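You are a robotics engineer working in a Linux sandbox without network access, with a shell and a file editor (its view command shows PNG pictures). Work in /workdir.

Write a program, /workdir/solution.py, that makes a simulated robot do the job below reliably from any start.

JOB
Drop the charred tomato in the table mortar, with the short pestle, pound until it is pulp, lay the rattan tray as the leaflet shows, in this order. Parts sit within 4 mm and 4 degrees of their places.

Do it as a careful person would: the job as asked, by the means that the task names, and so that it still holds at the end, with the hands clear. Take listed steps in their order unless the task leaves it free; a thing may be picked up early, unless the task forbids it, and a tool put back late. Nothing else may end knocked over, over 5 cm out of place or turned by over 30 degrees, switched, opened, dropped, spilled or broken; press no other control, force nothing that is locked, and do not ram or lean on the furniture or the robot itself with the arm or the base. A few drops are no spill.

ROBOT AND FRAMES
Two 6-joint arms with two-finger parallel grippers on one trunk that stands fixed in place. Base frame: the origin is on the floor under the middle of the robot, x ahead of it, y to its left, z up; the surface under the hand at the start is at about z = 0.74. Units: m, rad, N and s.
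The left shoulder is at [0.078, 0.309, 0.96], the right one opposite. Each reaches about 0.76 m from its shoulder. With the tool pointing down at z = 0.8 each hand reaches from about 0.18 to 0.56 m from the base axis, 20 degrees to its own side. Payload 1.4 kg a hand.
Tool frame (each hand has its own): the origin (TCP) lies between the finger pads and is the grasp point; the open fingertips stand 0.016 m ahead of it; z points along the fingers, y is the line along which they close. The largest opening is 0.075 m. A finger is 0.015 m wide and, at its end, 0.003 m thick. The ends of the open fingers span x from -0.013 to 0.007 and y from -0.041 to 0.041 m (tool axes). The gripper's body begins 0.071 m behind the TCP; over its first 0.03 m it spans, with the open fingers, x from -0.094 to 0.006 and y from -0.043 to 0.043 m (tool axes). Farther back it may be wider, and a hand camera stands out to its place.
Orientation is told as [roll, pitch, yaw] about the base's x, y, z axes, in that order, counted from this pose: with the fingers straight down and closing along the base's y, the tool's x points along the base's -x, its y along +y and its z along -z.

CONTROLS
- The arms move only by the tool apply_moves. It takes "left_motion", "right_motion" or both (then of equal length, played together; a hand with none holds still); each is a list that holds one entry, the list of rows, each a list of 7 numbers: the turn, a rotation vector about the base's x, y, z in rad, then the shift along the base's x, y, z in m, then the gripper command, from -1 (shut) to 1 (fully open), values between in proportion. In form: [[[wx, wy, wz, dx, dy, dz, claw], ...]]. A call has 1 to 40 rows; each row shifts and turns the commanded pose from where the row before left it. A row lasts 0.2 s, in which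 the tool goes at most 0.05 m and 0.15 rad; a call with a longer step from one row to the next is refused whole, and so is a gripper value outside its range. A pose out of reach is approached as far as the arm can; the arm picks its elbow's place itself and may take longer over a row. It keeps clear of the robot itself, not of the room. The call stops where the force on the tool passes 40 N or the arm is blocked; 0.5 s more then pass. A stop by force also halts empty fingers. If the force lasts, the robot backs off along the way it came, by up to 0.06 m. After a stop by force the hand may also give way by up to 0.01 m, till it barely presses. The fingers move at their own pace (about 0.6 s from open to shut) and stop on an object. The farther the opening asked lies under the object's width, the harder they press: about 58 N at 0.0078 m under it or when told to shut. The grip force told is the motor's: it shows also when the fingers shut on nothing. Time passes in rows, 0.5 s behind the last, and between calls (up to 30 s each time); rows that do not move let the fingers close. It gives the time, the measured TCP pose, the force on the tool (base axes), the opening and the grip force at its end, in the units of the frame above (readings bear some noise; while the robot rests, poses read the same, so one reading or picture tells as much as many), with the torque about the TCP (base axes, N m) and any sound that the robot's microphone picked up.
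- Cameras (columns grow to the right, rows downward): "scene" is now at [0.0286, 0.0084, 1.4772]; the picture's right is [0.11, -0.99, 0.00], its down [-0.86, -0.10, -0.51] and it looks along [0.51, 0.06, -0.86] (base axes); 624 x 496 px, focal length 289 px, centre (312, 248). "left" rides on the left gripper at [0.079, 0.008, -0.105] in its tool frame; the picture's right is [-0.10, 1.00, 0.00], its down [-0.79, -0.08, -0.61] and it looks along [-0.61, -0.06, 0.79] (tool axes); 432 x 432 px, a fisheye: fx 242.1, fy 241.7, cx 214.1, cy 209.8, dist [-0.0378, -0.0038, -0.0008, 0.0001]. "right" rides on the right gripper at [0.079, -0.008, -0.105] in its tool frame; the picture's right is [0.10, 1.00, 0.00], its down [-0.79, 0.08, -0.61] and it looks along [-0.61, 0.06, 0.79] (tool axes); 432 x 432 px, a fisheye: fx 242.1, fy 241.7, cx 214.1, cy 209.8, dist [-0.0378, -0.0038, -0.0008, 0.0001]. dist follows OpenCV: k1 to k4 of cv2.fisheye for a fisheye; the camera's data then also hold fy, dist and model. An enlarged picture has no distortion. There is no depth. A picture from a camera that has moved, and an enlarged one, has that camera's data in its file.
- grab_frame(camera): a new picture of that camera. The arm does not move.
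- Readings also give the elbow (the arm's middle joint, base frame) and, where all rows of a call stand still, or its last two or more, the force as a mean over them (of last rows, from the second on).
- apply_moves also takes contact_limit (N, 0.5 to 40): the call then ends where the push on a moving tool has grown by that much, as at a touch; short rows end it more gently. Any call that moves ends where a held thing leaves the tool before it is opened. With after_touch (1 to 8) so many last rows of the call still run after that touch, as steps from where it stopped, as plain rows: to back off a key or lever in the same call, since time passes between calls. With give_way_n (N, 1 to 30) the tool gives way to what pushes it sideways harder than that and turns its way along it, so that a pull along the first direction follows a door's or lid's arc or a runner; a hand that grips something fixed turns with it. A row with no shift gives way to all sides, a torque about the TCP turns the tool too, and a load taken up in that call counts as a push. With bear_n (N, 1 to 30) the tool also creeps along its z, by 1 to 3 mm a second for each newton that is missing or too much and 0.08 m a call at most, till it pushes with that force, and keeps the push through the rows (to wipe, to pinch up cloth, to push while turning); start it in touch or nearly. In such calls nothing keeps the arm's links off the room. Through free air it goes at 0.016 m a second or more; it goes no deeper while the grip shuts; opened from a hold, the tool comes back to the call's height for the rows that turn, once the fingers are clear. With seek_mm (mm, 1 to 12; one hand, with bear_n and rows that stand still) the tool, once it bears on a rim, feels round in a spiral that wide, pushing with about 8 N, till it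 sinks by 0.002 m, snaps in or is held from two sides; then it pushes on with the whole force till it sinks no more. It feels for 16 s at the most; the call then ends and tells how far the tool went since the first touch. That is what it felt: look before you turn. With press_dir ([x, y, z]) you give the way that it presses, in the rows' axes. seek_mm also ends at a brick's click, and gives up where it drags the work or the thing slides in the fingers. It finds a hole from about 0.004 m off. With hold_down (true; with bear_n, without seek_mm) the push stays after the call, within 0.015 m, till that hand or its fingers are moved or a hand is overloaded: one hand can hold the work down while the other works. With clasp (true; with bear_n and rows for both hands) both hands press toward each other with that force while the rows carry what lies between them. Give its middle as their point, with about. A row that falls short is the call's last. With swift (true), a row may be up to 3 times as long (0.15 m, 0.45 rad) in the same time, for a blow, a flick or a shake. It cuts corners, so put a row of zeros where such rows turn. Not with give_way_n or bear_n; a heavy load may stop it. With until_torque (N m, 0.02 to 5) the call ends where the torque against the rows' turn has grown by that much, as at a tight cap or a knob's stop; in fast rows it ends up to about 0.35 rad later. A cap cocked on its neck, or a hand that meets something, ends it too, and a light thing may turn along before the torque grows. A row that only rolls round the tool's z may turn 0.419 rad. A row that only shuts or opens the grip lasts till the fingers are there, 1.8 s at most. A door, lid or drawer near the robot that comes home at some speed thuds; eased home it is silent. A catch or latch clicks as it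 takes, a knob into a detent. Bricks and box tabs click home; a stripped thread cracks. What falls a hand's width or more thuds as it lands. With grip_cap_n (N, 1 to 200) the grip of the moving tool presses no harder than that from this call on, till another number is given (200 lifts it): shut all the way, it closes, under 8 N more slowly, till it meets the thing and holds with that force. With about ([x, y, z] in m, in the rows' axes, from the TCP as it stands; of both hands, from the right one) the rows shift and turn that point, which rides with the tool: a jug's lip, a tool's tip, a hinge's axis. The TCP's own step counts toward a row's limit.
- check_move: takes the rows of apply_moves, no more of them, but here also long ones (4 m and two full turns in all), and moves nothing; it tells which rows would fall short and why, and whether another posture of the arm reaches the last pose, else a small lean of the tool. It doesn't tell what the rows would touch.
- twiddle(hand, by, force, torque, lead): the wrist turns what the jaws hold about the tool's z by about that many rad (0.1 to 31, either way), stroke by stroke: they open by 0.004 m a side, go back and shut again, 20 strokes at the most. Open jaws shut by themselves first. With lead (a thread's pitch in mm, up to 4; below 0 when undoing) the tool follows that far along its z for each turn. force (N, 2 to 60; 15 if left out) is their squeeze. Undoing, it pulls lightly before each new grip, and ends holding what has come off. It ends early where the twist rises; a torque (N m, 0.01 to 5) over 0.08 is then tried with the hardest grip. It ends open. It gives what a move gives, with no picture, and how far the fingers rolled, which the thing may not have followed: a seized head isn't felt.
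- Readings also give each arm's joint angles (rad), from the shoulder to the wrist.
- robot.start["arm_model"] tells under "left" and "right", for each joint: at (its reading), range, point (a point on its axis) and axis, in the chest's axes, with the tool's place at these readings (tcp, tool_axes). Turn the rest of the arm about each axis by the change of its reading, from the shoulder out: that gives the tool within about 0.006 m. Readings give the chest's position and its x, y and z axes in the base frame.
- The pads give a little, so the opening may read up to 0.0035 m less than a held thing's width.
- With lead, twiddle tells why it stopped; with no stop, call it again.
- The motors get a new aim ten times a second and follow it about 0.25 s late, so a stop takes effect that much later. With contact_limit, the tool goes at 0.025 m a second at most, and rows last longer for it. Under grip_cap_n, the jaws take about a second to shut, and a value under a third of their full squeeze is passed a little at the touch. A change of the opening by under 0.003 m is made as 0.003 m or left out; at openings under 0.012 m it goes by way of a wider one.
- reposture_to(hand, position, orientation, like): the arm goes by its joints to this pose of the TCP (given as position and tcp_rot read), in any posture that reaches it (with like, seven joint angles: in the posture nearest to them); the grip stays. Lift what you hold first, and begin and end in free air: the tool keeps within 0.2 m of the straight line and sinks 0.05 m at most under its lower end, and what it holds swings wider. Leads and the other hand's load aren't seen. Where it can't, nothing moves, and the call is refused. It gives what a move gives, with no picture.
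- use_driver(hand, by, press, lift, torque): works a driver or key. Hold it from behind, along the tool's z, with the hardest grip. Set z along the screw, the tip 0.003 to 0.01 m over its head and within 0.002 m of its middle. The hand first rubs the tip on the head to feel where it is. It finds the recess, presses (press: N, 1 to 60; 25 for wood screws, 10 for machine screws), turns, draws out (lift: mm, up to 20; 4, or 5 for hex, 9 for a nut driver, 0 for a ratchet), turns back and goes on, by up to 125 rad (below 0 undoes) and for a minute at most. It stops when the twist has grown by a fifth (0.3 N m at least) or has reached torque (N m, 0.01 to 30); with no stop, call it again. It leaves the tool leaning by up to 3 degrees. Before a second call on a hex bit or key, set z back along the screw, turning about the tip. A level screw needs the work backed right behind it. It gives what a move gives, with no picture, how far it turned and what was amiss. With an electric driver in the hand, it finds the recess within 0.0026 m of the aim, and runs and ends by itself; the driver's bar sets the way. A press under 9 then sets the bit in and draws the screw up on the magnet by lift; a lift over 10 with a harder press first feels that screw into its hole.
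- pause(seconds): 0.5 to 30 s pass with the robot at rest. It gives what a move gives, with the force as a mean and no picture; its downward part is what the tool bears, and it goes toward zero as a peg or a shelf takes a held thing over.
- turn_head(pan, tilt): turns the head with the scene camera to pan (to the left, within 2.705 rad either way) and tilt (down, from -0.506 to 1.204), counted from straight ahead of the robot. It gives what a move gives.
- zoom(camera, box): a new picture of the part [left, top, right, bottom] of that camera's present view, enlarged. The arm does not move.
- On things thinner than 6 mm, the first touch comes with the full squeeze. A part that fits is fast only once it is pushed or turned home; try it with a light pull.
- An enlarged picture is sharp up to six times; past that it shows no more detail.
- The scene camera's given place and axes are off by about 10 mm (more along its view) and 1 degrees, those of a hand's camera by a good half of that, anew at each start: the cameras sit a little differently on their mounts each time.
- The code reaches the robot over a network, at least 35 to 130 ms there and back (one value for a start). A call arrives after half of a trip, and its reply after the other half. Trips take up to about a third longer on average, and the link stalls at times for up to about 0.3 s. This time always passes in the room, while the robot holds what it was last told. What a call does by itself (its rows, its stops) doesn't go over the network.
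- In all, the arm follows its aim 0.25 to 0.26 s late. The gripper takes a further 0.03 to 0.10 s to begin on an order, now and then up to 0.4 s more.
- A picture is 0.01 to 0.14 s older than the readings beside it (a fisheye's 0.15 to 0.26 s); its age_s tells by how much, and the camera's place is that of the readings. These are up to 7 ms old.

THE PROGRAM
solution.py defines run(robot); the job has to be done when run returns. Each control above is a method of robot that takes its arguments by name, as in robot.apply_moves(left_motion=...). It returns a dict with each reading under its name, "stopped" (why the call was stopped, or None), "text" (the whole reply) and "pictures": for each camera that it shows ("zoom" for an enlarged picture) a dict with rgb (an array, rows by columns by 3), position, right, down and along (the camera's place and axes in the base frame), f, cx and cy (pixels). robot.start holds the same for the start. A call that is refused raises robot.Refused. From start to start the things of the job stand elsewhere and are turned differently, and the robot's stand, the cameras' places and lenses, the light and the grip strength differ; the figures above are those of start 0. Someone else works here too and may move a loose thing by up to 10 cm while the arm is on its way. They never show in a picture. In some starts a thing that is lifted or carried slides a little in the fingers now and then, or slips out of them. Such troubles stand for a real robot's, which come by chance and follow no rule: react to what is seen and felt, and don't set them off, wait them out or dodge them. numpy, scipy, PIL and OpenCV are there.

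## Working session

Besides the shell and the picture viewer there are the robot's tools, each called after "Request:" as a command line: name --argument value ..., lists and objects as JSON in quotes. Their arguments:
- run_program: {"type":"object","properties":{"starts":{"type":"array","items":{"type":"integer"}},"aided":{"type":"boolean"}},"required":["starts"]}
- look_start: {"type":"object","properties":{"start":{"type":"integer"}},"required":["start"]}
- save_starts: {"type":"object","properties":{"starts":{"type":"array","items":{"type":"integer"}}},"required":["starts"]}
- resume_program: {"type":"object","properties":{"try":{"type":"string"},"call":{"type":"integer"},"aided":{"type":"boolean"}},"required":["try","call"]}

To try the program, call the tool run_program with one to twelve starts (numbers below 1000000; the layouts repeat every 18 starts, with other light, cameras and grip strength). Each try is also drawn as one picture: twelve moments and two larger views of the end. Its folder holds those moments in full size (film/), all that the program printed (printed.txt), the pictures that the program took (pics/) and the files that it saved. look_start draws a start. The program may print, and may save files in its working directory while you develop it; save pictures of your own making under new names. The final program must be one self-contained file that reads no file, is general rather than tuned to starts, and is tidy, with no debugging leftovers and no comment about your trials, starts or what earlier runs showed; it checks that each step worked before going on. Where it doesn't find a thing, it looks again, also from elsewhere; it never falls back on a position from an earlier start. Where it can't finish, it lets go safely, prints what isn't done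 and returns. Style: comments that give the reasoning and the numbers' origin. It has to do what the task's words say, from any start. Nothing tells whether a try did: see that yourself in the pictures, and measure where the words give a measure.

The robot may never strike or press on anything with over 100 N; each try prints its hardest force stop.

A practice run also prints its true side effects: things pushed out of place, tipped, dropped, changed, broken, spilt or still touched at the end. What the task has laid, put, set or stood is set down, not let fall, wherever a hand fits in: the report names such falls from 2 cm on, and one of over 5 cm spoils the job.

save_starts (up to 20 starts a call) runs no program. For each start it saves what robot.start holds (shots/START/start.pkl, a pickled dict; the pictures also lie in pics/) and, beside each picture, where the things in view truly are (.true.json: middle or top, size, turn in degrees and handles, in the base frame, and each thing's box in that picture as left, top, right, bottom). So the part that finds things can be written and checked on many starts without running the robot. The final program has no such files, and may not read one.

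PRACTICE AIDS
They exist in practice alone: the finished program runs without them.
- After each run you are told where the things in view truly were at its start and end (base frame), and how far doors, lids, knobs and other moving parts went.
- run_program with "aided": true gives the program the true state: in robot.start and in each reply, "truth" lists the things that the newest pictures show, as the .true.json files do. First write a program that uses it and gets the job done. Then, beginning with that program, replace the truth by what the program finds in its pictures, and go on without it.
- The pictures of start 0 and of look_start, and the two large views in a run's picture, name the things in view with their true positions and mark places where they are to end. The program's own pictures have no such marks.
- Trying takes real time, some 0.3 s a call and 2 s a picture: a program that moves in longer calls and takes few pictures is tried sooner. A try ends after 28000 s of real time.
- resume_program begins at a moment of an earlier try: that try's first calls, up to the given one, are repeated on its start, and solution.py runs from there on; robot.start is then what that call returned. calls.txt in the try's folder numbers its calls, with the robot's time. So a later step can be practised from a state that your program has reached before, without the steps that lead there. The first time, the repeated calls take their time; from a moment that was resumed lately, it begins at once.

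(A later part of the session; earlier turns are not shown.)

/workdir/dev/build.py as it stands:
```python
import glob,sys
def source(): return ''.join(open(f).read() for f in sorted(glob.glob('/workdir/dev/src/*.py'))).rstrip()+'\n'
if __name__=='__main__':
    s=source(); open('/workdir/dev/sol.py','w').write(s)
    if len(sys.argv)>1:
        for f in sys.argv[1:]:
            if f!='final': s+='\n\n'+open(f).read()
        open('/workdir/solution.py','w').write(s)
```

```bash
cd /workdir/dev; python chk.py 016; python balls.py 016; grep -h -E "drift|SETBACK|!!" /workdir/runs/016_*/log.txt | awk '{printf "%s | ", $0}' | cut -c1-3000
```

```text
016_start25 mor(3,-1) aub(-1,1)(0,1)(-1,0) bas(-2,-1)(0,-1)(1,1) ric(0,0)(0,0)(0,1) lid(-1,0)(0,-1)(-1,0)
016_start27 mor(1,0) aub(-1,1)(1,-1)(0,1) bas(1,0)(-1,-1)(1,-1) ric(-1,2)(-2,-1)(0,1) lid(0,1)(0,-1)(0,0)
016_start28 mor(2,1) aub(2,1)(1,0)(0,-1) bas(1,-1)(2,0)(0,1) ric(0,2)(-1,-2)(0,0) lid(-2,1)(-1,0)(0,-1)
016_start34 mor(-1,3) aub(1,-0)(-1,-1)(2,1) bas(-1,0)(-0,-1)(1,-0) ric(-1,0)(-1,0)(1,1) lid(-1,1)(0,-1)(-1,0)
016_start41 mor(-1,1) aub(0,1)(-1,-0)(0,1) bas(1,0)(-0,-1)(1,-0) ric(0,-1)(0,1)(0,0) lid(-1,-1)(0,-1)(0,-1)
016_start42 mor(3,-2) aub(-1,-0)(-1,2)(-0,-1) bas(0,-1)(-0,0)(-1,-0) ric(0,1)(-1,-2)(0,1) lid(-1,0)(1,-2)(-1,1)
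016_start43 mor(-1,-2) aub(-1,1)(0,-1)(1,0) bas(0,0)(-0,-1)(1,-0) ric(0,1)(0,0)(1,0) lid(-1,0)(0,-1)(0,-1)
016_start44 mor(-1,-1) aub(2,-1)(-1,4)(-1,-1) bas(1,-3)(2,2)(-1,2) ric(-1,0)(1,1)(0,2) lid(0,-1)(0,-1)(-1,-1)
016_start25 394 r tilt 42 az 36 | w51 b(-1,2,30)t0 k(-0,0,-1) | w55 b(-1,2,-2)t0 k(-0,0,-1) | w45 b(-1,2,-2)t0 k(-0,0,-1) | w45 b(-1,2,-2)t0 k(-0,0,-1) | w45 b(-1,2,-2)t0 k(-0,0,-1)
016_start25 435 r tilt 27 az 49 | w0 b(1,1,20)t1 k(1,1,-1) | w55 b(1,1,-2)t0 k(1,1,-1) | w45 b(1,1,-2)t0 k(1,1,-1) | w45 b(1,1,-2)t0 k(1,1,-1) | w45 b(1,1,-2)t0 k(1,1,-1)
016_start25 468 r tilt 15 az 31 | w52 b(0,1,18)t0 k(-0,0,-1) | w55 b(2,1,-2)t0 k(1,0,-1) | w43 b(2,1,-2)t0 k(1,0,-1) | w43 b(2,1,-2)t0 k(1,0,-1) | w43 b(2,1,-2)t0 k(1,0,-1)
016_start27 349 r tilt 51 az 50 | w51 b(-0,1,32)t1 k(-1,0,-1) | w55 b(0,2,-2)t0 k(-1,0,-1) | w45 b(0,2,-2)t0 k(-1,0,-1) | w45 b(0,2,-2)t0 k(-1,0,-1) | w45 b(0,2,-2)t0 k(-1,0,-1)
016_start27 383 r tilt 15 az 33 | w52 b(-0,1,20)t1 k(-1,0,-1) | w56 b(-0,1,-2)t0 k(-1,0,-1) | w46 b(-0,1,-2)t0 k(-1,0,-1) | w46 b(-0,1,-2)t0 k(-1,0,-1) | w46 b(-0,1,-2)t0 k(-1,0,-1)
016_start27 420 r tilt 33 az 50 | w51 b(0,1,27)t0 k(1,-0,-1) | w55 b(-1,1,-2)t0 k(1,-0,-1) | w45 b(-1,1,-2)t0 k(1,-0,-1) | w45 b(-1,1,-2)t0 k(1,-0,-1) | w45 b(-1,1,-2)t0 k(1,-0,-1)
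016_start28 372 l tilt 48 az -47 | w0 b(-1,1,28)t0 k(0,-0,-1) | w56 b(-1,1,-2)t0 k(0,-0,-1) | w46 b(-1,1,-2)t0 k(0,-0,-1) | w46 b(-1,1,-2)t0 k(0,-0,-1) | w46 b(-1,1,-2)t0 k(0,-0,-1)
016_start28 401 r tilt 18 az 33 | w0 b(-0,1,22)t1 k(-0,1,-1) | w56 b(-0,1,-2)t0 k(1,0,-1) | w46 b(-0,1,-2)t0 k(1,0,-1) | w46 b(-0,1,-2)t0 k(1,0,-1) | w46 b(-0,1,-2)t0 k(1,0,-1)
016_start28 435 r tilt 39 az 49 | w52 b(-1,-0,26)t0 k(0,1,-1) | w56 b(-1,-0,-2)t0 k(2,0,-1) | w46 b(-1,-0,-2)t0 k(2,0,-1) | w46 b(-1,-0,-2)t0 k(2,0,-1) | w46 b(-1,-0,-2)t0 k(2,0,-1)
016_start34 326 r tilt 42 az 37 | w51 b(-0,1,28)t0 k(-0,1,-1) | w55 b(-0,1,-2)t0 k(-0,1,-1) | w45 b(-0,1,-2)t0 k(-0,1,-1) | w45 b(-0,1,-2)t0 k(-0,1,-1) | w45 b(-0,1,-2)t0 k(-0,1,-1)
016_start34 361 r tilt 24 az 49 | w52 b(0,2,21)t0 k(1,1,-1) | w56 b(0,2,-2)t0 k(1,1,-1) | w46 b(0,2,-2)t0 k(1,1,-1) | w46 b(0,2,-2)t0 k(1,1,-1) | w46 b(0,2,-2)t0 k(1,1,-1)
016_start34 392 r tilt 15 az 31 | w53 b(1,1,19)t0 k(-1,0,-1) | w56 b(1,1,-2)t0 k(-1,0,-1) | w44 b(1,1,-2)t0 k(-1,0,-1) | w44 b(1,1,-2)t0 k(-1,0,-1) | w44 b(1,1,-2)t0 k(-1,0,-1)
016_start41 321 r tilt 48 az 51 | w0 b(-0,-0,32)t1 k(0,0,-1) | w56 b(-0,-0,-2)t0 k(0,0,-1) | w44 b(-0,-0,-2)t0 k(0,0,-1) | w44 b(-0,-0,-2)t0 k(0,0,-1) | w44 b(-0,-0,-2)t0 k(0,0,-1)
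016_start41 357 r tilt 33 az 51 | w52 b(1,1,24)t1 k(1,0,-1) | w56 b(1,1,-2)t0 k(1,0,-1) | w46 b(1,1,-2)t0 k(1,0,-1) | w46 b(1,1,-2)t0 k(1,0,-1) | w46 b(1,1,-2)t0 k(1,0,-1)
016_start41 391 r tilt 15 az 35 | w0 b(0,0,20)t0 k(0,0,-1) | w56 b(0,0,-2)t0 k(0,0,-1) | w44 b(0,0,-2)t0 k(0,0,-1) | w44 b(0,0,-2)t0 k(0,0,-1) | w44 b(0,0,-2)t0 k(0,0,-1)
187 287 SETBACK the aubergine is not where it was | 351 561   !! stopped in row 8 (right hand): the held thing left the tool; the commanded pose is now the measured one ['heard: thud', 'stopped in row 8 (right hand): the held thing left the tool; the commanded pose is now the measured one'] | 351 561 SETBACK stopped in row 8 (right hand): the held thing left the tool; the commanded pose is now the measured one | 352 563 SETBACK the rice ball is not between the fingers | 362 582   !! stopped in row 5 (right hand): the held thing left the tool; the commanded pose is now the measured one ['stopped in row 5 (right hand): the held thing left the tool; the commanded pose is now the measured one'] | 362 582 SETBACK stopped in row 5 (right hand): the held thing left the tool; the commanded pose is now the measured one | 363 584 SETBACK the rice ball is not between the fingers | 377 610   drift 0.26 | 414 663   drift 0.20 | 452 712   drift 0.18 | 334 504   drift 0.27 | 370 552   drift 0.14 | 404 598   drift 0.14 | 355 578   drift 0.43 | 390 625   drift 0.17 | 418 668   drift 0.14 | 310 506   drift 0.19 | 345 556   drift 0.16 | 378 602   drift 0.14 | 307 486   drift 0.17 | 340 535   drift 0.09 | 379 585   drift 0.08 | 349 573   drift 0.21 | 380 621   drift 0.20 | 418 672   drift 0.17 | 312 504   drift 0.22 | 343 548   drift 0.15 | 375 595   drift 0.13 | 327 508   drift 0.33 | 360 547 SETBACK the rice ball is not where it was | 374 574   drift 0.25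 | 407 620   drift 0.18 | Traceback (most recent call last):
  File "/workdir/dev/balls.py", line 4, in <module>
    R=records(d); F=frame(R); calls={r['n']:r for r in R if r['kind']=='call'}; looks=[r for r in R if r['kind']=='look']
                    ~~~~~^^^
  File "/workdir/dev/ev.py", line 14, in frame
    A,B=np.array(A),np.array(B); M=cv2.estimateAffinePartial2D(A*1e3,B*1e3,ransacReprojThreshold=2)[0]
                                   ~~~~~~~~~~~~~~~~~~~~~~~~~~~^^^^^^^^^^^^^^^^^^^^^^^^^^^^^^^^^^^^^
cv2.error: OpenCV(4.12.0) /io/opencv/modules/calib3d/src/ptsetreg.cpp:1108: error: (-215:Assertion failed) count >= 0 && to.checkVector(2) == count in function 'estimateAffinePartial2D'
```

```bash
cd /workdir/dev; grep -E "tray|DONE|SETBACK|calibrated|review .*[a-z]" /workdir/runs/016_start44/log.txt | cut -c1-220; for s in 25 27 28 34 41 42 43; do grep -E " tray " /workdir/runs/016_start$s/log.txt | head -2; done; grep -h " tray \[" /workdir/runs/0*_start26/log.txt; cat ev.py | head -30; cat tools.py
```

```text
  7 2 tray [437.9  51.  740. ] -0.5 missing ['aubergine']
 15 19 calibrated left 4 mount [-6.2  3.5  4.2] [ 1.4 -0.3  0.6  1.4 -1.4  1.8] [ 2.9 -4.1  3.4] [ 0.4 -0.3  0.1]
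 24 41 calibrated right 4 mount [ 2.8 -3.1 -7. ] [ 1.   0.  -0.1  3.1 -3.3  1.2] [9.5 0.2 0.6] [-0.1 -0.1  0.1]
 28 50 review NEW aubergine [ 586.7 -282.8  745. ] 0 NEW aubergine [ 594.1 -358.2  745. ] 0
 59 93 review tomato [ 1.1  0.2 -0. ]
 59 93 DONE tomato [1.4 0.9 0. ]
110 159 review pestle [-1.6  0.5 -0. ] aubergine [ 1.1 -0.7  0. ]
134 195 review mortar [-1.1  1.4 -0. ]
134 195 DONE mortar [-1.3 -1.9 -0. ]
194 289 DONE aubergine [ 0.4 -1.   0. ]
217 324 DONE aubergine [ 0.1 -0.4  0. ]
253 376 review aubergine [-1.2  0.7 -0. ]
253 376 DONE aubergine [-0.9  1.5 -0. ]
276 414 review basket [-0.8 -0.8 -0. ]
276 414 DONE basket [ 0.6 -1.4 -0. ]
296 447 DONE basket [0.2 0.4 0. ]
317 486 review basket [-0.8 -0.8  0. ]
317 486 DONE basket [-0.8 -1.1  0. ]
355 538 review basket [-1.   0.5 -0. ]
355 538 DONE rice ball [-0.  0. -0.]
360 547 SETBACK the rice ball is not where it was
364 551 review rice ball [67.8 38.5 -0. ]
395 598 DONE rice ball [0.6 1.1 0. ]
431 646 review rice ball [ 0.8  3.2 -0. ]
431 646 DONE rice ball [0.9 2.8 0. ]
460 688 review lid [-1. -1. -0.]
460 688 DONE lid [-0.3 -1.3 -0. ]
487 726 review lid [-0.8 -0.7 -0. ]
487 726 DONE lid [-0.5 -1.  -0. ]
511 765 review lid [-1.4 -1.8 -0. ]
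511 765 DONE lid [-0.8 -1.1 -0. ]
  8 5 tray [468.7   4.4 740. ] 0.3 missing ['aubergine']
  7 2 tray [494.9  44.9 740. ] 1.8 missing []
  7 4 tray [513.4  59.3 740. ] 1.4 missing ['aubergine']
  8 6 tray [476.3  13.  740. ] -0.2 missing []
  8 6 tray [485.9  53.6 740. ] -0.7 missing ['aubergine']
  6 0 tray [486.2  99.4 740. ] -0.5 missing ['aubergine']
  8 6 tray [479.4 -10.6 740. ] 0.5 missing ['aubergine']
  7 2 tray [458.9  52.4 740. ] -0.4 missing []
"""evaluation helpers: truth in my frame"""
from chk import *
MID={'tomato':16,'mortar':40.5,'pestle':70,'basket':34,'rice ball':22,'lid':26,'aubergine':16.5}
def frame(R):
    """rigid map truth->mine, from the first reviews"""
    A,B=[],[]; calls={r['n']:r for r in R if r['kind']=='call'}
    for rv in [r for r in R if r['kind']=='review']:
        for n in range(rv['first']-1,rv['n']+1):
            for x in items(calls[n]['reply'].get('truth') or []) if n in calls else []:
                k=KIND.get(x['name'])
                if k in ('basket','aubergine','lid','rice ball','mortar','tray'):
                    c=[t[1] for t in rv['table']['things'] if t[0]==k and norm(t[1][:2]-x['centre'][:2])<0.03]
                    if c: A.append(x['centre'][:2]); B.append(c[0][:2])
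    A,B=np.array(A),np.array(B); M=cv2.estimateAffinePartial2D(A*1e3,B*1e3,ransacReprojThreshold=2)[0]
    return lambda c: np.r_[M[:,:2]@np.array(c[:2])+M[:,2]/1e3,c[2]]
def true_mid(call,kind,near,F):
    L=[(F(x['centre']),x['tilt']) for x in items(call['reply'].get('truth') or []) if KIND.get(x['name'])==kind]
    L=[x for x in L if norm(x[0]-near)<0.05]
    return min(L,key=lambda x:norm(x[0]-near)) if L else (np.full(3,np.nan),np.nan)
def mid(t): return t.p+t.axes[:,2]*MID[t.kind]*MM
import sys,os,json,glob,pickle,time
sys.path.insert(0,'/workdir/dev')
import build; open('/workdir/dev/sol.py','w').write(build.source())
import sol
from sol import *
from PIL import Image
np.set_printoptions(precision=2,suppress=True,linewidth=200)
KIND={'charred tomato':'tomato','table mortar':'mortar','short pestle':'pestle','rattan tray':'tray','rice basket':'basket','sticky rice ball':'rice ball','basket lid':'lid','round aubergine':'aubergine'}
def pic(f):
    d=json.load(open(f.replace('.png','.json'))); d['rgb']=np.array(Image.open(f).convert('RGB')); return d
def true_things(T):
    if isinstance(T,int): T=json.load(open(f'/workdir/shots/{T%18}/pics/000_scene.true.json'))['things']
    L=[Thing(KIND[t['name']],[*t['centre'][:2],t['foot_top_z'][0]]) for t in T if t['name'] in KIND]
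    return L+[Thing('cup',t.p) for t in L if t.kind=='pestle']
def mont(ims,cols,out='/tmp/a.png'):
    h=max(i.shape[0] for i in ims); w=max(i.shape[1] for i in ims); W=np.zeros((h*((len(ims)+cols-1)//cols),w*min(cols,len(ims)),3),np.uint8)
    for k,i in enumerate(ims): W[h*(k//cols):h*(k//cols)+i.shape[0],w*(k%cols):w*(k%cols)+i.shape[1]]=i if i.ndim==3 else i[...,None]
    Image.fromarray(W).save(out)
def draw(v,pts,scale=1.,img=None,col=(0,255,255),r=0):
    if img is None: img=cv2.resize(v.rgb.astype(np.uint8),None,fx=scale,fy=scale,interpolation=cv2.INTER_CUBIC)
    for u in np.round((np.asarray(pts)+0.5)*scale-0.5).astype(int):
        if abs(u).max()<9999: cv2.circle(img,tuple(int(x) for x in u),r,col,-1)
    return img
def rdir(r): return r if os.path.isdir(str(r)) else sorted(glob.glob(f'/workdir/runs/*{r}'))[-1]
def records(d):
    f=open(rdir(d)+'/rec.pkl','rb'); out=[]
    while True:
        try: out.append(pickle.load(f))
        except Exception: return out
_P={}
def npic(d,n):
    d=rdir(d)
    if d not in _P: _P[d]=dict(zip([r['n'] for r in records(d) if r['kind']=='call' and r['name'] in('zoom','grab_frame')][::-1],sorted((f for f in glob.glob(d+'/pics/*.png') if '/000_' not in f),key=lambda f:-int(os.path.basename(f).split('_')[0]))))
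    return pic(_P[d][n])
class Replay:
    Refused=KeyError
    def __init__(s,d,n,reading=None):
        s.d=rdir(d); s.n=n; root=open(s.d+'/parent.txt').read() if os.path.exists(s.d+'/parent.txt') else s.d; s.start=dict(reading or {},pictures={c:pic(f'{root}/pics/000_{c}.png') for c in ('scene','left','right')})
    def grab_frame(s,camera): s.n+=1; return {'pictures':{camera:npic(s.d,s.n-1)}}
    def zoom(s,camera,box): s.n+=1; return {'pictures':{'zoom':npic(s.d,s.n-1)}}
_W={}
def table_from(d,R,r,t,n,reading=None):
    T=Table(Replay(d,n,reading)); T.things=[Thing(*x) for x in t['things']]; T.tray=T.all('tray')[0]; T.mats,T.stock=t['mats'],t['stock']; T.camera.p,T.camera.axes=t['cam']
    w=[x for x in R if x['kind']=='weave' and x['n']<n][0]
    if (d,w['n']) not in _W:
        v=View(dict(T.robot.start['pictures']['scene'],rgb=w['rgb']),T.cast); v.p,v.axes=w['pose']; v.focal,v.centre=w['focal'],w['centre']; _W.clear(); _W[d,w['n']]=Weave(v,Thing(*w['tray']),[Thing(*w['tray'])])
    T.weave=_W[d,w['n']]; T.weave.tray=T.tray; return T
def arm_from(d,R,r,before=True):
    s=r['before'] if before else r; st=s['arm']; T=table_from(d,R,r,s['table'],r['n'],st['reading']); a=Arm(T.robot,T,st['hand']); a.__dict__.update({k:v for k,v in st.items() if k!='cast'}); a.sightings=list(a.sightings)
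    a.calibrated=True; a.hold=Thing(*st['hold']) if st['hold'] else None; a.load=T.things[st['load']] if st['load'] is not None else None; return a
def overlay(v,things,scale=1.,hi=None):
    im=draw(v,np.zeros((0,2)),scale)
    for t in things: draw(v,visible_outline(v,t,things)[1],scale,im,(255,0,255) if t is hi else (0,255,255),int(scale>1.6))
    return im
def look_view(d,R,r):
    a=arm_from(d,R,r,False); v=a.picture(); mask_gripper(v,a.read('grip_width')); p,ax=r['pose']; v.p,v.axes=p+ax@a.mount[0],ax@a.mount[1]; return a,v
def label(im,s): return cv2.putText(np.ascontiguousarray(im),str(s),(4,im.shape[0]-8),0,.6,(255,255,0),2)

if os.path.exists('/tmp/a.png') and 'KEEP' not in os.environ: os.remove('/tmp/a.png')
def scatter(x,y,c=None,title='',w=260,h=240):
    x,y=np.array(x,float),np.array(y,float); im=np.full((h,w,3),255,np.uint8); x0,x1,y0,y1=x.min(),x.max()+1e-9,y.min(),y.max()+1e-9
    X=lambda v:int(10+(v-x0)/(x1-x0)*(w-20)); Y=lambda v:int(h-20-(v-y0)/(y1-y0)*(h-40))
    cv2.line(im,(X(0),0),(X(0),h),(200,200,200)); cv2.line(im,(0,Y(0)),(w,Y(0)),(200,200,200)); cv2.rectangle(im,(0,0),(w-1,h-1),(0,0,0))
    for k in range(len(x)): cv2.circle(im,(X(x[k]),Y(y[k])),2,[(0,0,255),(255,0,0),(0,160,0),(200,0,200),(0,180,180),(200,150,0),(0,0,0)][int(c[k])%7 if c is not None else 0],-1)
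    cv2.putText(im,f'{title} y {y0:.1f}..{y1:.1f}',(3,12),0,.4,(0,0,0)); cv2.putText(im,f'x {x0:.1f}..{x1:.1f}',(3,h-4),0,.4,(0,0,0)); return im
```

```bash
cd /workdir/dev; cat src/10_kin.py src/20_shapes.py src/30_view.py
```

```text
# ---------------------------------------------------------------------------------------------
# Rotations and the arms' kinematics.  These work on stacks of poses as well as on single ones.
# ---------------------------------------------------------------------------------------------

def norm(v):
    return np.linalg.norm(v, axis=-1)


def unit(v):
    return v / np.maximum(norm(v)[..., None], 1e-12)


def rot(vector):
    return cv2.Rodrigues(np.array(vector, float))[0]


def rotvec(matrix):
    return cv2.Rodrigues(np.array(matrix, float))[0][:, 0]


def turn(axis, angle):
    """Rotation about the axis 'x', 'y' or 'z'."""
    k = "xyz".index(axis)
    i, j = (k + 1) % 3, (k + 2) % 3
    m = np.zeros(np.shape(angle) + (3, 3))
    m[..., k, k] = 1
    m[..., i, i] = m[..., j, j] = np.cos(angle)
    m[..., j, i] = np.sin(angle)
    m[..., i, j] = -np.sin(angle)
    return m


def apply(matrix, vector):
    return (matrix @ np.asarray(vector, float)[..., None])[..., 0]


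def heading(angle):
    return apply(turn("z", angle), [1, 0, 0])


def lattice(*axes):
    """All combinations of the values, one to a row."""
    return np.stack(np.meshgrid(*axes, indexing="ij"), -1).reshape(-1, len(axes))


# Links and joint ranges are those of the robot's arm_model.  The joints are counted here as
# yaw, shoulder, elbow, wrist pitch, wrist roll and spin.
SIDE = {"left": 1.0, "right": -1.0}
DOWN = np.diag([-1.0, 1.0, -1.0])
AXES = "zyyyxz"
LINKS = np.array([[0, 0, 0], [0.02, 0, 0], [0, 0, 0.264], [0.245, 0, 0.06], [0, 0, -0.074],
                  [0, 0, 0]])
WRIST, CAMERA = np.array([[-0.044, 0, -0.1663], [0.088, 0, -0.117]])  # in the tool frame
UPPER_ARM, FOREARM = norm(LINKS[2]), norm(LINKS[3])
STRAIGHT_ELBOW = -np.arctan2(LINKS[3, 0], LINKS[3, 2])
# The elbow is kept 0.37 rad from straight, where the tool stops following its readings, and
# the wrist pitch 0.15 rad from its upper stop.
JOINT_MIN = np.array([-2.58, -1.536, STRAIGHT_ELBOW + 0.37, -3.107, -1.536, -2.059])
JOINT_MAX = np.array([2.58, 2.059, 1.483, -0.185, 1.536, 2.059])


def shoulder(hand):
    return np.array([0.06, 0.3 * SIDE[hand], 0.96])


def tool_axes(azimuth, tilt, roll=0.0):
    """The tool leaning by tilt, fingertips toward azimuth; with no roll the jaws close level."""
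    return turn("z", azimuth) @ turn("x", roll) @ turn("y", -tilt) @ DOWN


def forward(hand, q):
    """The tool's position and axes, and each joint's position and axis."""
    p, axes, points, lines = shoulder(hand) + 0 * q[..., :3], np.eye(3), [], []
    for j, name in enumerate(AXES):
        p = p + apply(axes, LINKS[j])
        axes = axes @ turn(name, q[..., j])
        points.append(p)
        lines.append(axes[..., "xyz".index(name)])
    axes = axes @ DOWN
    return p - apply(axes, WRIST), axes, np.stack(points, -2), np.stack(lines, -2)


def inverse(hand, p, axes):
    """Joint angles with the elbow up.  Out of reach the elbow comes out straight."""
    w = p + apply(axes, WRIST) - shoulder(hand)
    yaw = np.arctan2(w[..., 1], w[..., 0])
    m = turn("z", -yaw) @ axes @ DOWN
    roll = -np.arcsin(np.clip(m[..., 1, 2], -1, 1))
    pitch = np.arctan2(m[..., 0, 2], m[..., 2, 2])
    spin = np.arctan2(m[..., 1, 0], m[..., 1, 1])
    out = norm(w[..., :2]) - LINKS[1, 0] - LINKS[4, 2] * np.sin(pitch)
    up = w[..., 2] - LINKS[4, 2] * np.cos(pitch)
    span = np.hypot(out, up)

    def corner(a, b, opposite):
        return np.arccos(np.clip((a * a + b * b - opposite ** 2) / (2 * a * b), -1, 1))

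    lift = np.arctan2(out, up) - corner(UPPER_ARM, span, FOREARM)
    elbow = STRAIGHT_ELBOW + np.pi - corner(UPPER_ARM, FOREARM, span)
    return np.stack([yaw, lift, elbow, pitch - lift - elbow, roll, spin], -1)


def joint_room(q):
    """How far a posture is from a joint's limit, or from one that the robot refuses.

    By check_move it refuses those that bring the hand camera to the plate under the shoulders
    or to the shoulder's column.  A millimetre from there counts as 0.005 rad.
    """
    p, axes = forward("left", q)[:2]
    camera = p + apply(axes, CAMERA) - shoulder("left")
    plate = np.maximum(camera[..., 0] - 0.12, camera[..., 2] + 0.075)
    body = np.minimum(plate, norm(camera[..., :2]) - 0.085)
    return np.minimum(np.minimum(q - JOINT_MIN, JOINT_MAX - q).min(-1), 5 * body)


def gravity_torque(hand, q):
    """Torque on the three pitch joints.  Rough link masses do: the give per N m is fitted."""
    p, axes, joints, lines = forward(hand, q)
    centres = [(joints[..., j, :] + joints[..., j + 1, :]) / 2 for j in (1, 2, 3)]
    centres.append(p + apply(axes, [-0.04, 0, -0.1]))
    weights = 9.8 * np.array([1.3, 0.9, 0.8, 0.7])
    outward = heading(q[..., 0])
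    torque = np.zeros_like(q)
    for j in (1, 2, 3):
        for centre, weight in zip(centres[j - 1:], weights[j - 1:]):
            torque[..., j] += weight * ((centre - joints[..., j, :]) * outward).sum(-1)
    return torque


# ---------------------------------------------------------------------------------------------
# The parts
# ---------------------------------------------------------------------------------------------

class Shape:
    """A solid of revolution.

    profile: (radius, height) in mm, from the foot's middle outward, up and back to the axis.
    creases: corners of the profile that show as a line even where they are no silhouette.
    faint: corners that do not show, since the same material lies behind them.
    """
    CELL, FIELD = 0.5 * MM, 0.09    # grain of the distance table, and its reach round the solid

    def __init__(self, profile, creases=(), faint=(), step=2.5 * MM):
        self.profile = v = np.array(profile, float) * MM
        self.radius, self.height = v.max(0)
        self.step = step
        self.sides = d = np.diff(v, axis=0)
        self.normals = unit(np.column_stack([d[:, 1], -d[:, 0]]))
        self.convex = np.r_[False, d[:-1, 0] * d[1:, 1] > d[:-1, 1] * d[1:, 0]]
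        self.convex[list(faint)] = False
        self.creased = np.isin(np.arange(len(d)), creases)
        # An outline is made of arcs of the corners' circles and of lines along the sides.
        self.arcs = np.array([(i, a) for i in range(1, len(d)) for a in np.linspace(
            0, 2 * np.pi, max(8, int(2 * np.pi * v[i, 0] / step)), endpoint=False)])
        counts = np.maximum(1, norm(d) / step).astype(int)
        self.lines = np.array([(i, (k + 0.5) / n) for i, n in enumerate(counts)
                               for k in range(n) if self.normals[i, 0] > 1e-6])
        size = (np.array([self.height + 2 * self.FIELD, self.radius + self.FIELD]) / self.CELL)
        solid = np.zeros(size.astype(int), np.uint8)
        cv2.fillPoly(solid, [np.round((v + [0, self.FIELD]) / self.CELL).astype(np.int32)], 1)
        self.table = self.CELL * (cv2.distanceTransform(1 - solid, cv2.DIST_L2, 5)
                                  - cv2.distanceTransform(solid, cv2.DIST_L2, 5))

    def outline(self, eye):
        """Points of the outline seen from eye, with their tangents and outward normals."""
        v, d, n = self.profile, self.sides, self.normals
        away = norm(eye[:2])
        i, angle = self.arcs[:, 0].astype(int), self.arcs[:, 1]
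        below, above = (n[j, 0] * (away * np.cos(angle) - v[i, 0])
                        + n[j, 1] * (eye[2] - v[i, 1]) > 0 for j in (i - 1, i))
        shown = ((below != above) & self.convex[i]) | (below & above & self.creased[i])
        i, angle = i[shown], angle[shown]
        j, along = self.lines[:, 0].astype(int), self.lines[:, 1:]
        grazing = (v[j, 0] - n[j, 1] * (eye[2] - v[j, 1]) / n[j, 0]) / max(away, 1e-6)
        shown = np.tile(np.flatnonzero(abs(grazing) < 1), 2)
        j, along = j[shown], along[shown]
        sides = np.arccos(grazing[shown]) * np.repeat([1, -1], len(shown) // 2)
        spun = turn("z", np.r_[angle, sides] + np.arctan2(eye[1], eye[0]))
        points = np.insert(np.vstack([v[i], v[j] + along * d[j]]), 1, 0, axis=1)
        normals = np.insert(np.vstack([n[i - 1] + n[i], n[j]]), 1, 0, axis=1)
        tangents = np.vstack([np.tile([0, 1, 0], (len(i), 1)), np.insert(d[j], 1, 0, axis=1)])
        return apply(spun, points), apply(spun, unit(tangents)), apply(spun, normals)

    def hit(self, eye, rays):
        """How far each ray goes till it meets one of the profile's cones; inf if it misses."""
        start = self.profile[:-1]
        rise = np.where(abs(self.sides[:, 1]) < 1e-5, 1e-5, self.sides[:, 1])
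        slope = self.sides[:, 0] / rise
        radius, growth = start[:, 0] + slope * (eye[2] - start[:, 1]), rays[:, 2:] * slope
        a = (rays[:, :2] ** 2).sum(1)[:, None] - growth ** 2 + 1e-15
        b = (rays[:, :2] @ eye[:2])[:, None] - radius * growth
        square = b * b - a * (eye[:2] @ eye[:2] - radius ** 2)
        way = (np.sqrt(np.maximum(square, 0)) * [[[-1]], [[1]]] - b) / a
        along = (eye[2] + way * rays[:, 2:] - start[:, 1]) / rise
        met = (square > 0) & (along >= 0) & (along <= 1) & (way > 0)
        return np.where(met, way, np.inf).min((0, 2))

    def distance(self, points):
        rows = ((points[..., 2] + self.FIELD) / self.CELL + 0.5).astype(int)
        columns = (np.hypot(points[..., 0], points[..., 1]) / self.CELL + 0.5).astype(int)
        return self.table[rows.clip(0, len(self.table) - 1),
                          columns.clip(0, self.table.shape[1] - 1)]

    def skin(self, count):
        """Points spread evenly over the surface, along a golden-angle spiral."""
        v = self.profile
        area = np.r_[0, np.cumsum(norm(self.sides) * (v[:-1, 0] + v[1:, 0]))]
        at = (np.arange(count) + 0.5) / count * area[-1]
        radius, height = (np.interp(at, area, v[:, k])[:, None] for k in (0, 1))
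        return radius * heading(2.4 * np.arange(count)) + height * UP


def bun(radius, height, squareness):
    """The profile of a superellipsoid."""
    t = np.linspace(-np.pi / 2, np.pi / 2, 15)
    wide, high = abs(np.cos(t)) ** (2 / squareness), abs(np.sin(t)) ** (2 / squareness)
    return np.column_stack([radius * wide, height / 2 * (1 + np.sign(t) * high)])


def hoop(inner, outer, height):
    return [(0, 0), (outer, 0), (outer, height), (inner, height), (inner, 0.1), (0, 0.1)]


# Profiles as measured from the parts' outlines in enlarged pictures.
SHAPES = {
    "tray": Shape([(0, 0), (80, 0), (80, 60), (167.6, 61), (167.7, 83.3), (164.3, 86),
                   (161.3, 86), (160, 68.5), (0, 68.5)], faint=(6,), step=6 * MM),
    "mortar": Shape([(0, 0), (36.9, 0), (36.5, 10), (34, 14), (53.5, 75), (55.2, 77),
                     (55.2, 83), (48.5, 83), (31, 26.4), (20, 19), (0, 17)]),
    "pestle": Shape([(0, 0), (12, 3), (16.2, 12), (16.2, 30), (12.7, 71), (11, 135),
                     (8.3, 140), (0, 140)]),
    "cup": Shape([(0, 0), (26, 0), (25, 40.5), (20.3, 40.5), (20.3, 0.1), (0, 0.1)]),
    "basket": Shape([(0, 0), (37.2, 0), (38, 12), (37.5, 68), (34.4, 68), (34.6, 13),
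                     (0, 13)], creases=(2, 5)),
    "lid": Shape([(0, 28), (40, 28), (40, 0), (42.7, 0), (42.7, 28.2), (42.9, 31), (7.9, 32.2),
                  (9.4, 48), (6.3, 52), (0, 52)], creases=(4, 6)),
    "rice ball": Shape(bun(26.9, 45, 3)),
    "aubergine": Shape(bun(18.9, 33.8, 2.25)),
    "tomato": Shape(bun(22.3, 32, 2.2)),
    "mortar ring": Shape(hoop(40, 45, 8)),
    "basket ring": Shape(hoop(41, 46, 6.5)),
    "aubergine ring": Shape(hoop(22, 26, 6.5)),
}
# Lowest and highest (log red/green, log green/blue) of each material, the camera's cast taken
# off: what most of its pixels have, widened a little for colour thrown on it by its neighbours.
HUES = {
    "tray": ((0.18, 0.3), (0.42, 0.62)),
    "mortar": ((0.2, 0.0), (1.0, 0.55)),
    "pestle": ((0.22, 0.28), (0.42, 0.56)),
    "cup": ((0.03, 0.28), (0.28, 0.56)),
    "basket": ((0.08, 0.28), (0.27, 0.62)),
    "lid": ((0.08, 0.03), (0.7, 0.56)),
    "rice ball": ((-0.12, -0.02), (0.13, 0.24)),
    "aubergine": ((-0.38, 0.14), (-0.02, 0.75)),
    "tomato": ((0.62, 0.05), (1.6, 0.65)),
    "mat": ((-0.75, 0.13), (-0.34, 0.38)),
}
TABLE = 0.740           # as the task gives it; the scene camera's height is fitted to this
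MAT_FLOOR = 5 * MM      # the green serving trays' floor over the table
TRAY_FLOOR = 68.5 * MM  # the rattan tray's floor over its foot
# What goes into or onto what, and the height of its foot over that vessel's foot.
SEATS = {"tomato": ("mortar", 18 * MM), "pestle": ("cup", 0.0), "mortar": ("tray", TRAY_FLOOR),
         "aubergine": ("tray", TRAY_FLOOR), "basket": ("tray", TRAY_FLOOR),
         "rice ball": ("basket", 12 * MM), "lid": ("basket", 41.5 * MM)}
# The middles of the cane rings on the tray's floor, as measured in its picture.
RINGS = {"mortar": np.zeros((1, 3)), "basket": 0.113 * heading(np.radians([0, 120, 240])),
         "aubergine": 0.118 * heading(np.radians([60, 180, 300]))}


class Thing:
    """A part, with the position of its foot's middle and its axes."""

    def __init__(self, kind, p, axes=np.eye(3)):
        self.kind, self.shape = kind, SHAPES[kind]
        self.p, self.axes = np.array(p, float), axes
        self.held_at = None

    @property
    def middle(self):
        return self.p + self.axes[:, 2] * self.shape.height / 2

    @property
    def hinge(self):
        """The point about which it is likeliest to turn: between the fingers if it is held."""
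        return self.middle if self.held_at is None else self.held_at

    @property
    def size(self):
        """The radius of a ball round the middle that holds it all."""
        return np.hypot(self.shape.radius, self.shape.height / 2)

    @property
    def lean(self):
        return np.arccos(np.clip(self.axes[2, 2], -1, 1))

    def copy(self):
        return Thing(self.kind, self.p, self.axes)

    def solids(self):
        """The thing itself, and for the tray its rings as well."""
        rings = RINGS if self.kind == "tray" else {}
        return [self] + [Thing(f"{kind} ring", self.p + self.axes @ (middle + TRAY_FLOOR * UP))
                         for kind in rings for middle in rings[kind]]

    def outline(self, eye):
        points, tangents, normals = self.shape.outline((eye - self.p) @ self.axes)
        return self.p + points @ self.axes.T, tangents @ self.axes.T, normals @ self.axes.T

    def hit(self, eye, rays):
        way = np.full(len(rays), np.inf)
        to_middle = self.middle - eye
        near = to_middle @ to_middle - (rays @ to_middle) ** 2 < self.size ** 2
        if near.any():
            way[near] = self.shape.hit((eye - self.p) @ self.axes, rays[near] @ self.axes)
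        return way

    def distance(self, points):
        return self.shape.distance((points - self.p) @ self.axes)


class Place:
    """Where a part's foot belongs: at an offset from the vessel that takes it, or from the base."""

    def __init__(self, vessel, offset):
        self.vessel, self.offset = vessel, offset

    @property
    def p(self):
        return self.offset if self.vessel is None else self.vessel.p + self.vessel.axes @ self.offset


def first_hit(things, eye, rays):
    return np.min([np.full(len(rays), np.inf)]
                  + [solid.hit(eye, rays) for t in things for solid in t.solids()], axis=0)


# ---------------------------------------------------------------------------------------------
# Pictures
# ---------------------------------------------------------------------------------------------

def blur(image, width):
    return cv2.GaussianBlur(image, (0, 0), width)


def tones(rgb):
    """Log brightness, log red/green and log green/blue: shade changes only the first."""
    level = np.log(blur(rgb.astype(np.float32), 0.7) + 10)
    return np.dstack([level.mean(2), -np.diff(level, axis=2)])


def colour_cast(rgb):
    """A camera's cast.  Walls, floor, table and robot are grey, so it is the commonest hue."""
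    hues = tones(rgb)[rgb.max(2) > 40][:, 1:]
    cast = np.median(hues, axis=0)
    for width in (0.2, 0.1, 0.05):
        cast = np.average(hues, axis=0, weights=(norm(hues - cast) < width) + 1e-9)
    return np.r_[0, cast].astype(np.float32)


def hue_gap(tone, kind):
    """How far the tones lie outside the material's hues."""
    low, high = np.float32(HUES[kind])
    return norm(tone[..., 1:] - tone[..., 1:].clip(low, high))


def sample(image, pixels):
    """The image between its pixels.  OpenCV takes the places as a table of limited width."""
    flat = pixels.reshape(-1, 2).astype(np.float32)
    table = np.pad(flat, ((0, 512 - len(flat) % 512), (0, 0))).reshape(-1, 512, 2)
    values = cv2.remap(image, table, None, cv2.INTER_LINEAR, borderMode=cv2.BORDER_REPLICATE)
    channels = image.shape[2:]
    return values.reshape(-1, *channels)[:len(flat)].reshape(pixels.shape[:-1] + channels)


class View:
    """A picture with its camera's lens, position p and axes."""

    def __init__(self, picture, cast):
        self.rgb = picture["rgb"].astype(np.float32)
        self.tones = tones(self.rgb) - cast
        self.p = np.array(picture["position"], float)
        self.axes = rot(rotvec(np.column_stack([picture[k] for k in ("right", "down", "along")])))
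        self.focal = np.array([picture["f"], picture.get("fy", picture["f"])])
        self.centre = np.array([picture["cx"], picture["cy"]]) - 0.5  # given from a pixel's edge
        self.fisheye = picture.get("dist")
        # The part of the picture that shows the room: no border, no black corners, no gripper.
        self.open = np.zeros(self.rgb.shape[:2], np.uint8)
        self.open[5:-5, 5:-5] = 1
        if self.fisheye is not None:
            rows, columns = np.indices(self.open.shape)
            self.open[norm((np.dstack([columns, rows]) - self.centre) / self.focal) > 0.93] = 0

    def bend(self, angle):
        return angle * np.polyval([*self.fisheye[::-1], 1], angle * angle)

    def project(self, points):
        q = (points - self.p) @ self.axes
        if self.fisheye is None:
            return q[..., :2] / np.maximum(q[..., 2:], 1e-3) * self.focal + self.centre
        angle = np.minimum(np.arctan2(norm(q[..., :2]), q[..., 2]), 1.7)
        return unit(q[..., :2]) * self.bend(angle)[..., None] * self.focal + self.centre

    def rays(self, pixels):
        m = (pixels - self.centre) / self.focal
        if self.fisheye is not None:
            angle = bent = norm(m)
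            for _ in range(6):
                angle = angle + bent - self.bend(angle)
            m = unit(m) * np.tan(np.clip(angle, 0, 1.5))[..., None]
        return unit(np.insert(m, 2, 1, axis=-1)) @ self.axes.T

    def on_level(self, pixels, z):
        rays = self.rays(pixels)
        return self.p + rays * (z - self.p[2]) / np.minimum(rays[..., 2:], -1e-3)

    def shows(self, pixels):
        return sample(self.open, pixels) > 0

    def slopes(self, points):
        """How the pixels move with the points: one 2 x 3 matrix each."""
        shifted = self.project(points[:, None] + 1e-5 * np.eye(3))
        return (shifted - self.project(points)[:, None]).transpose(0, 2, 1) / 1e-5
```

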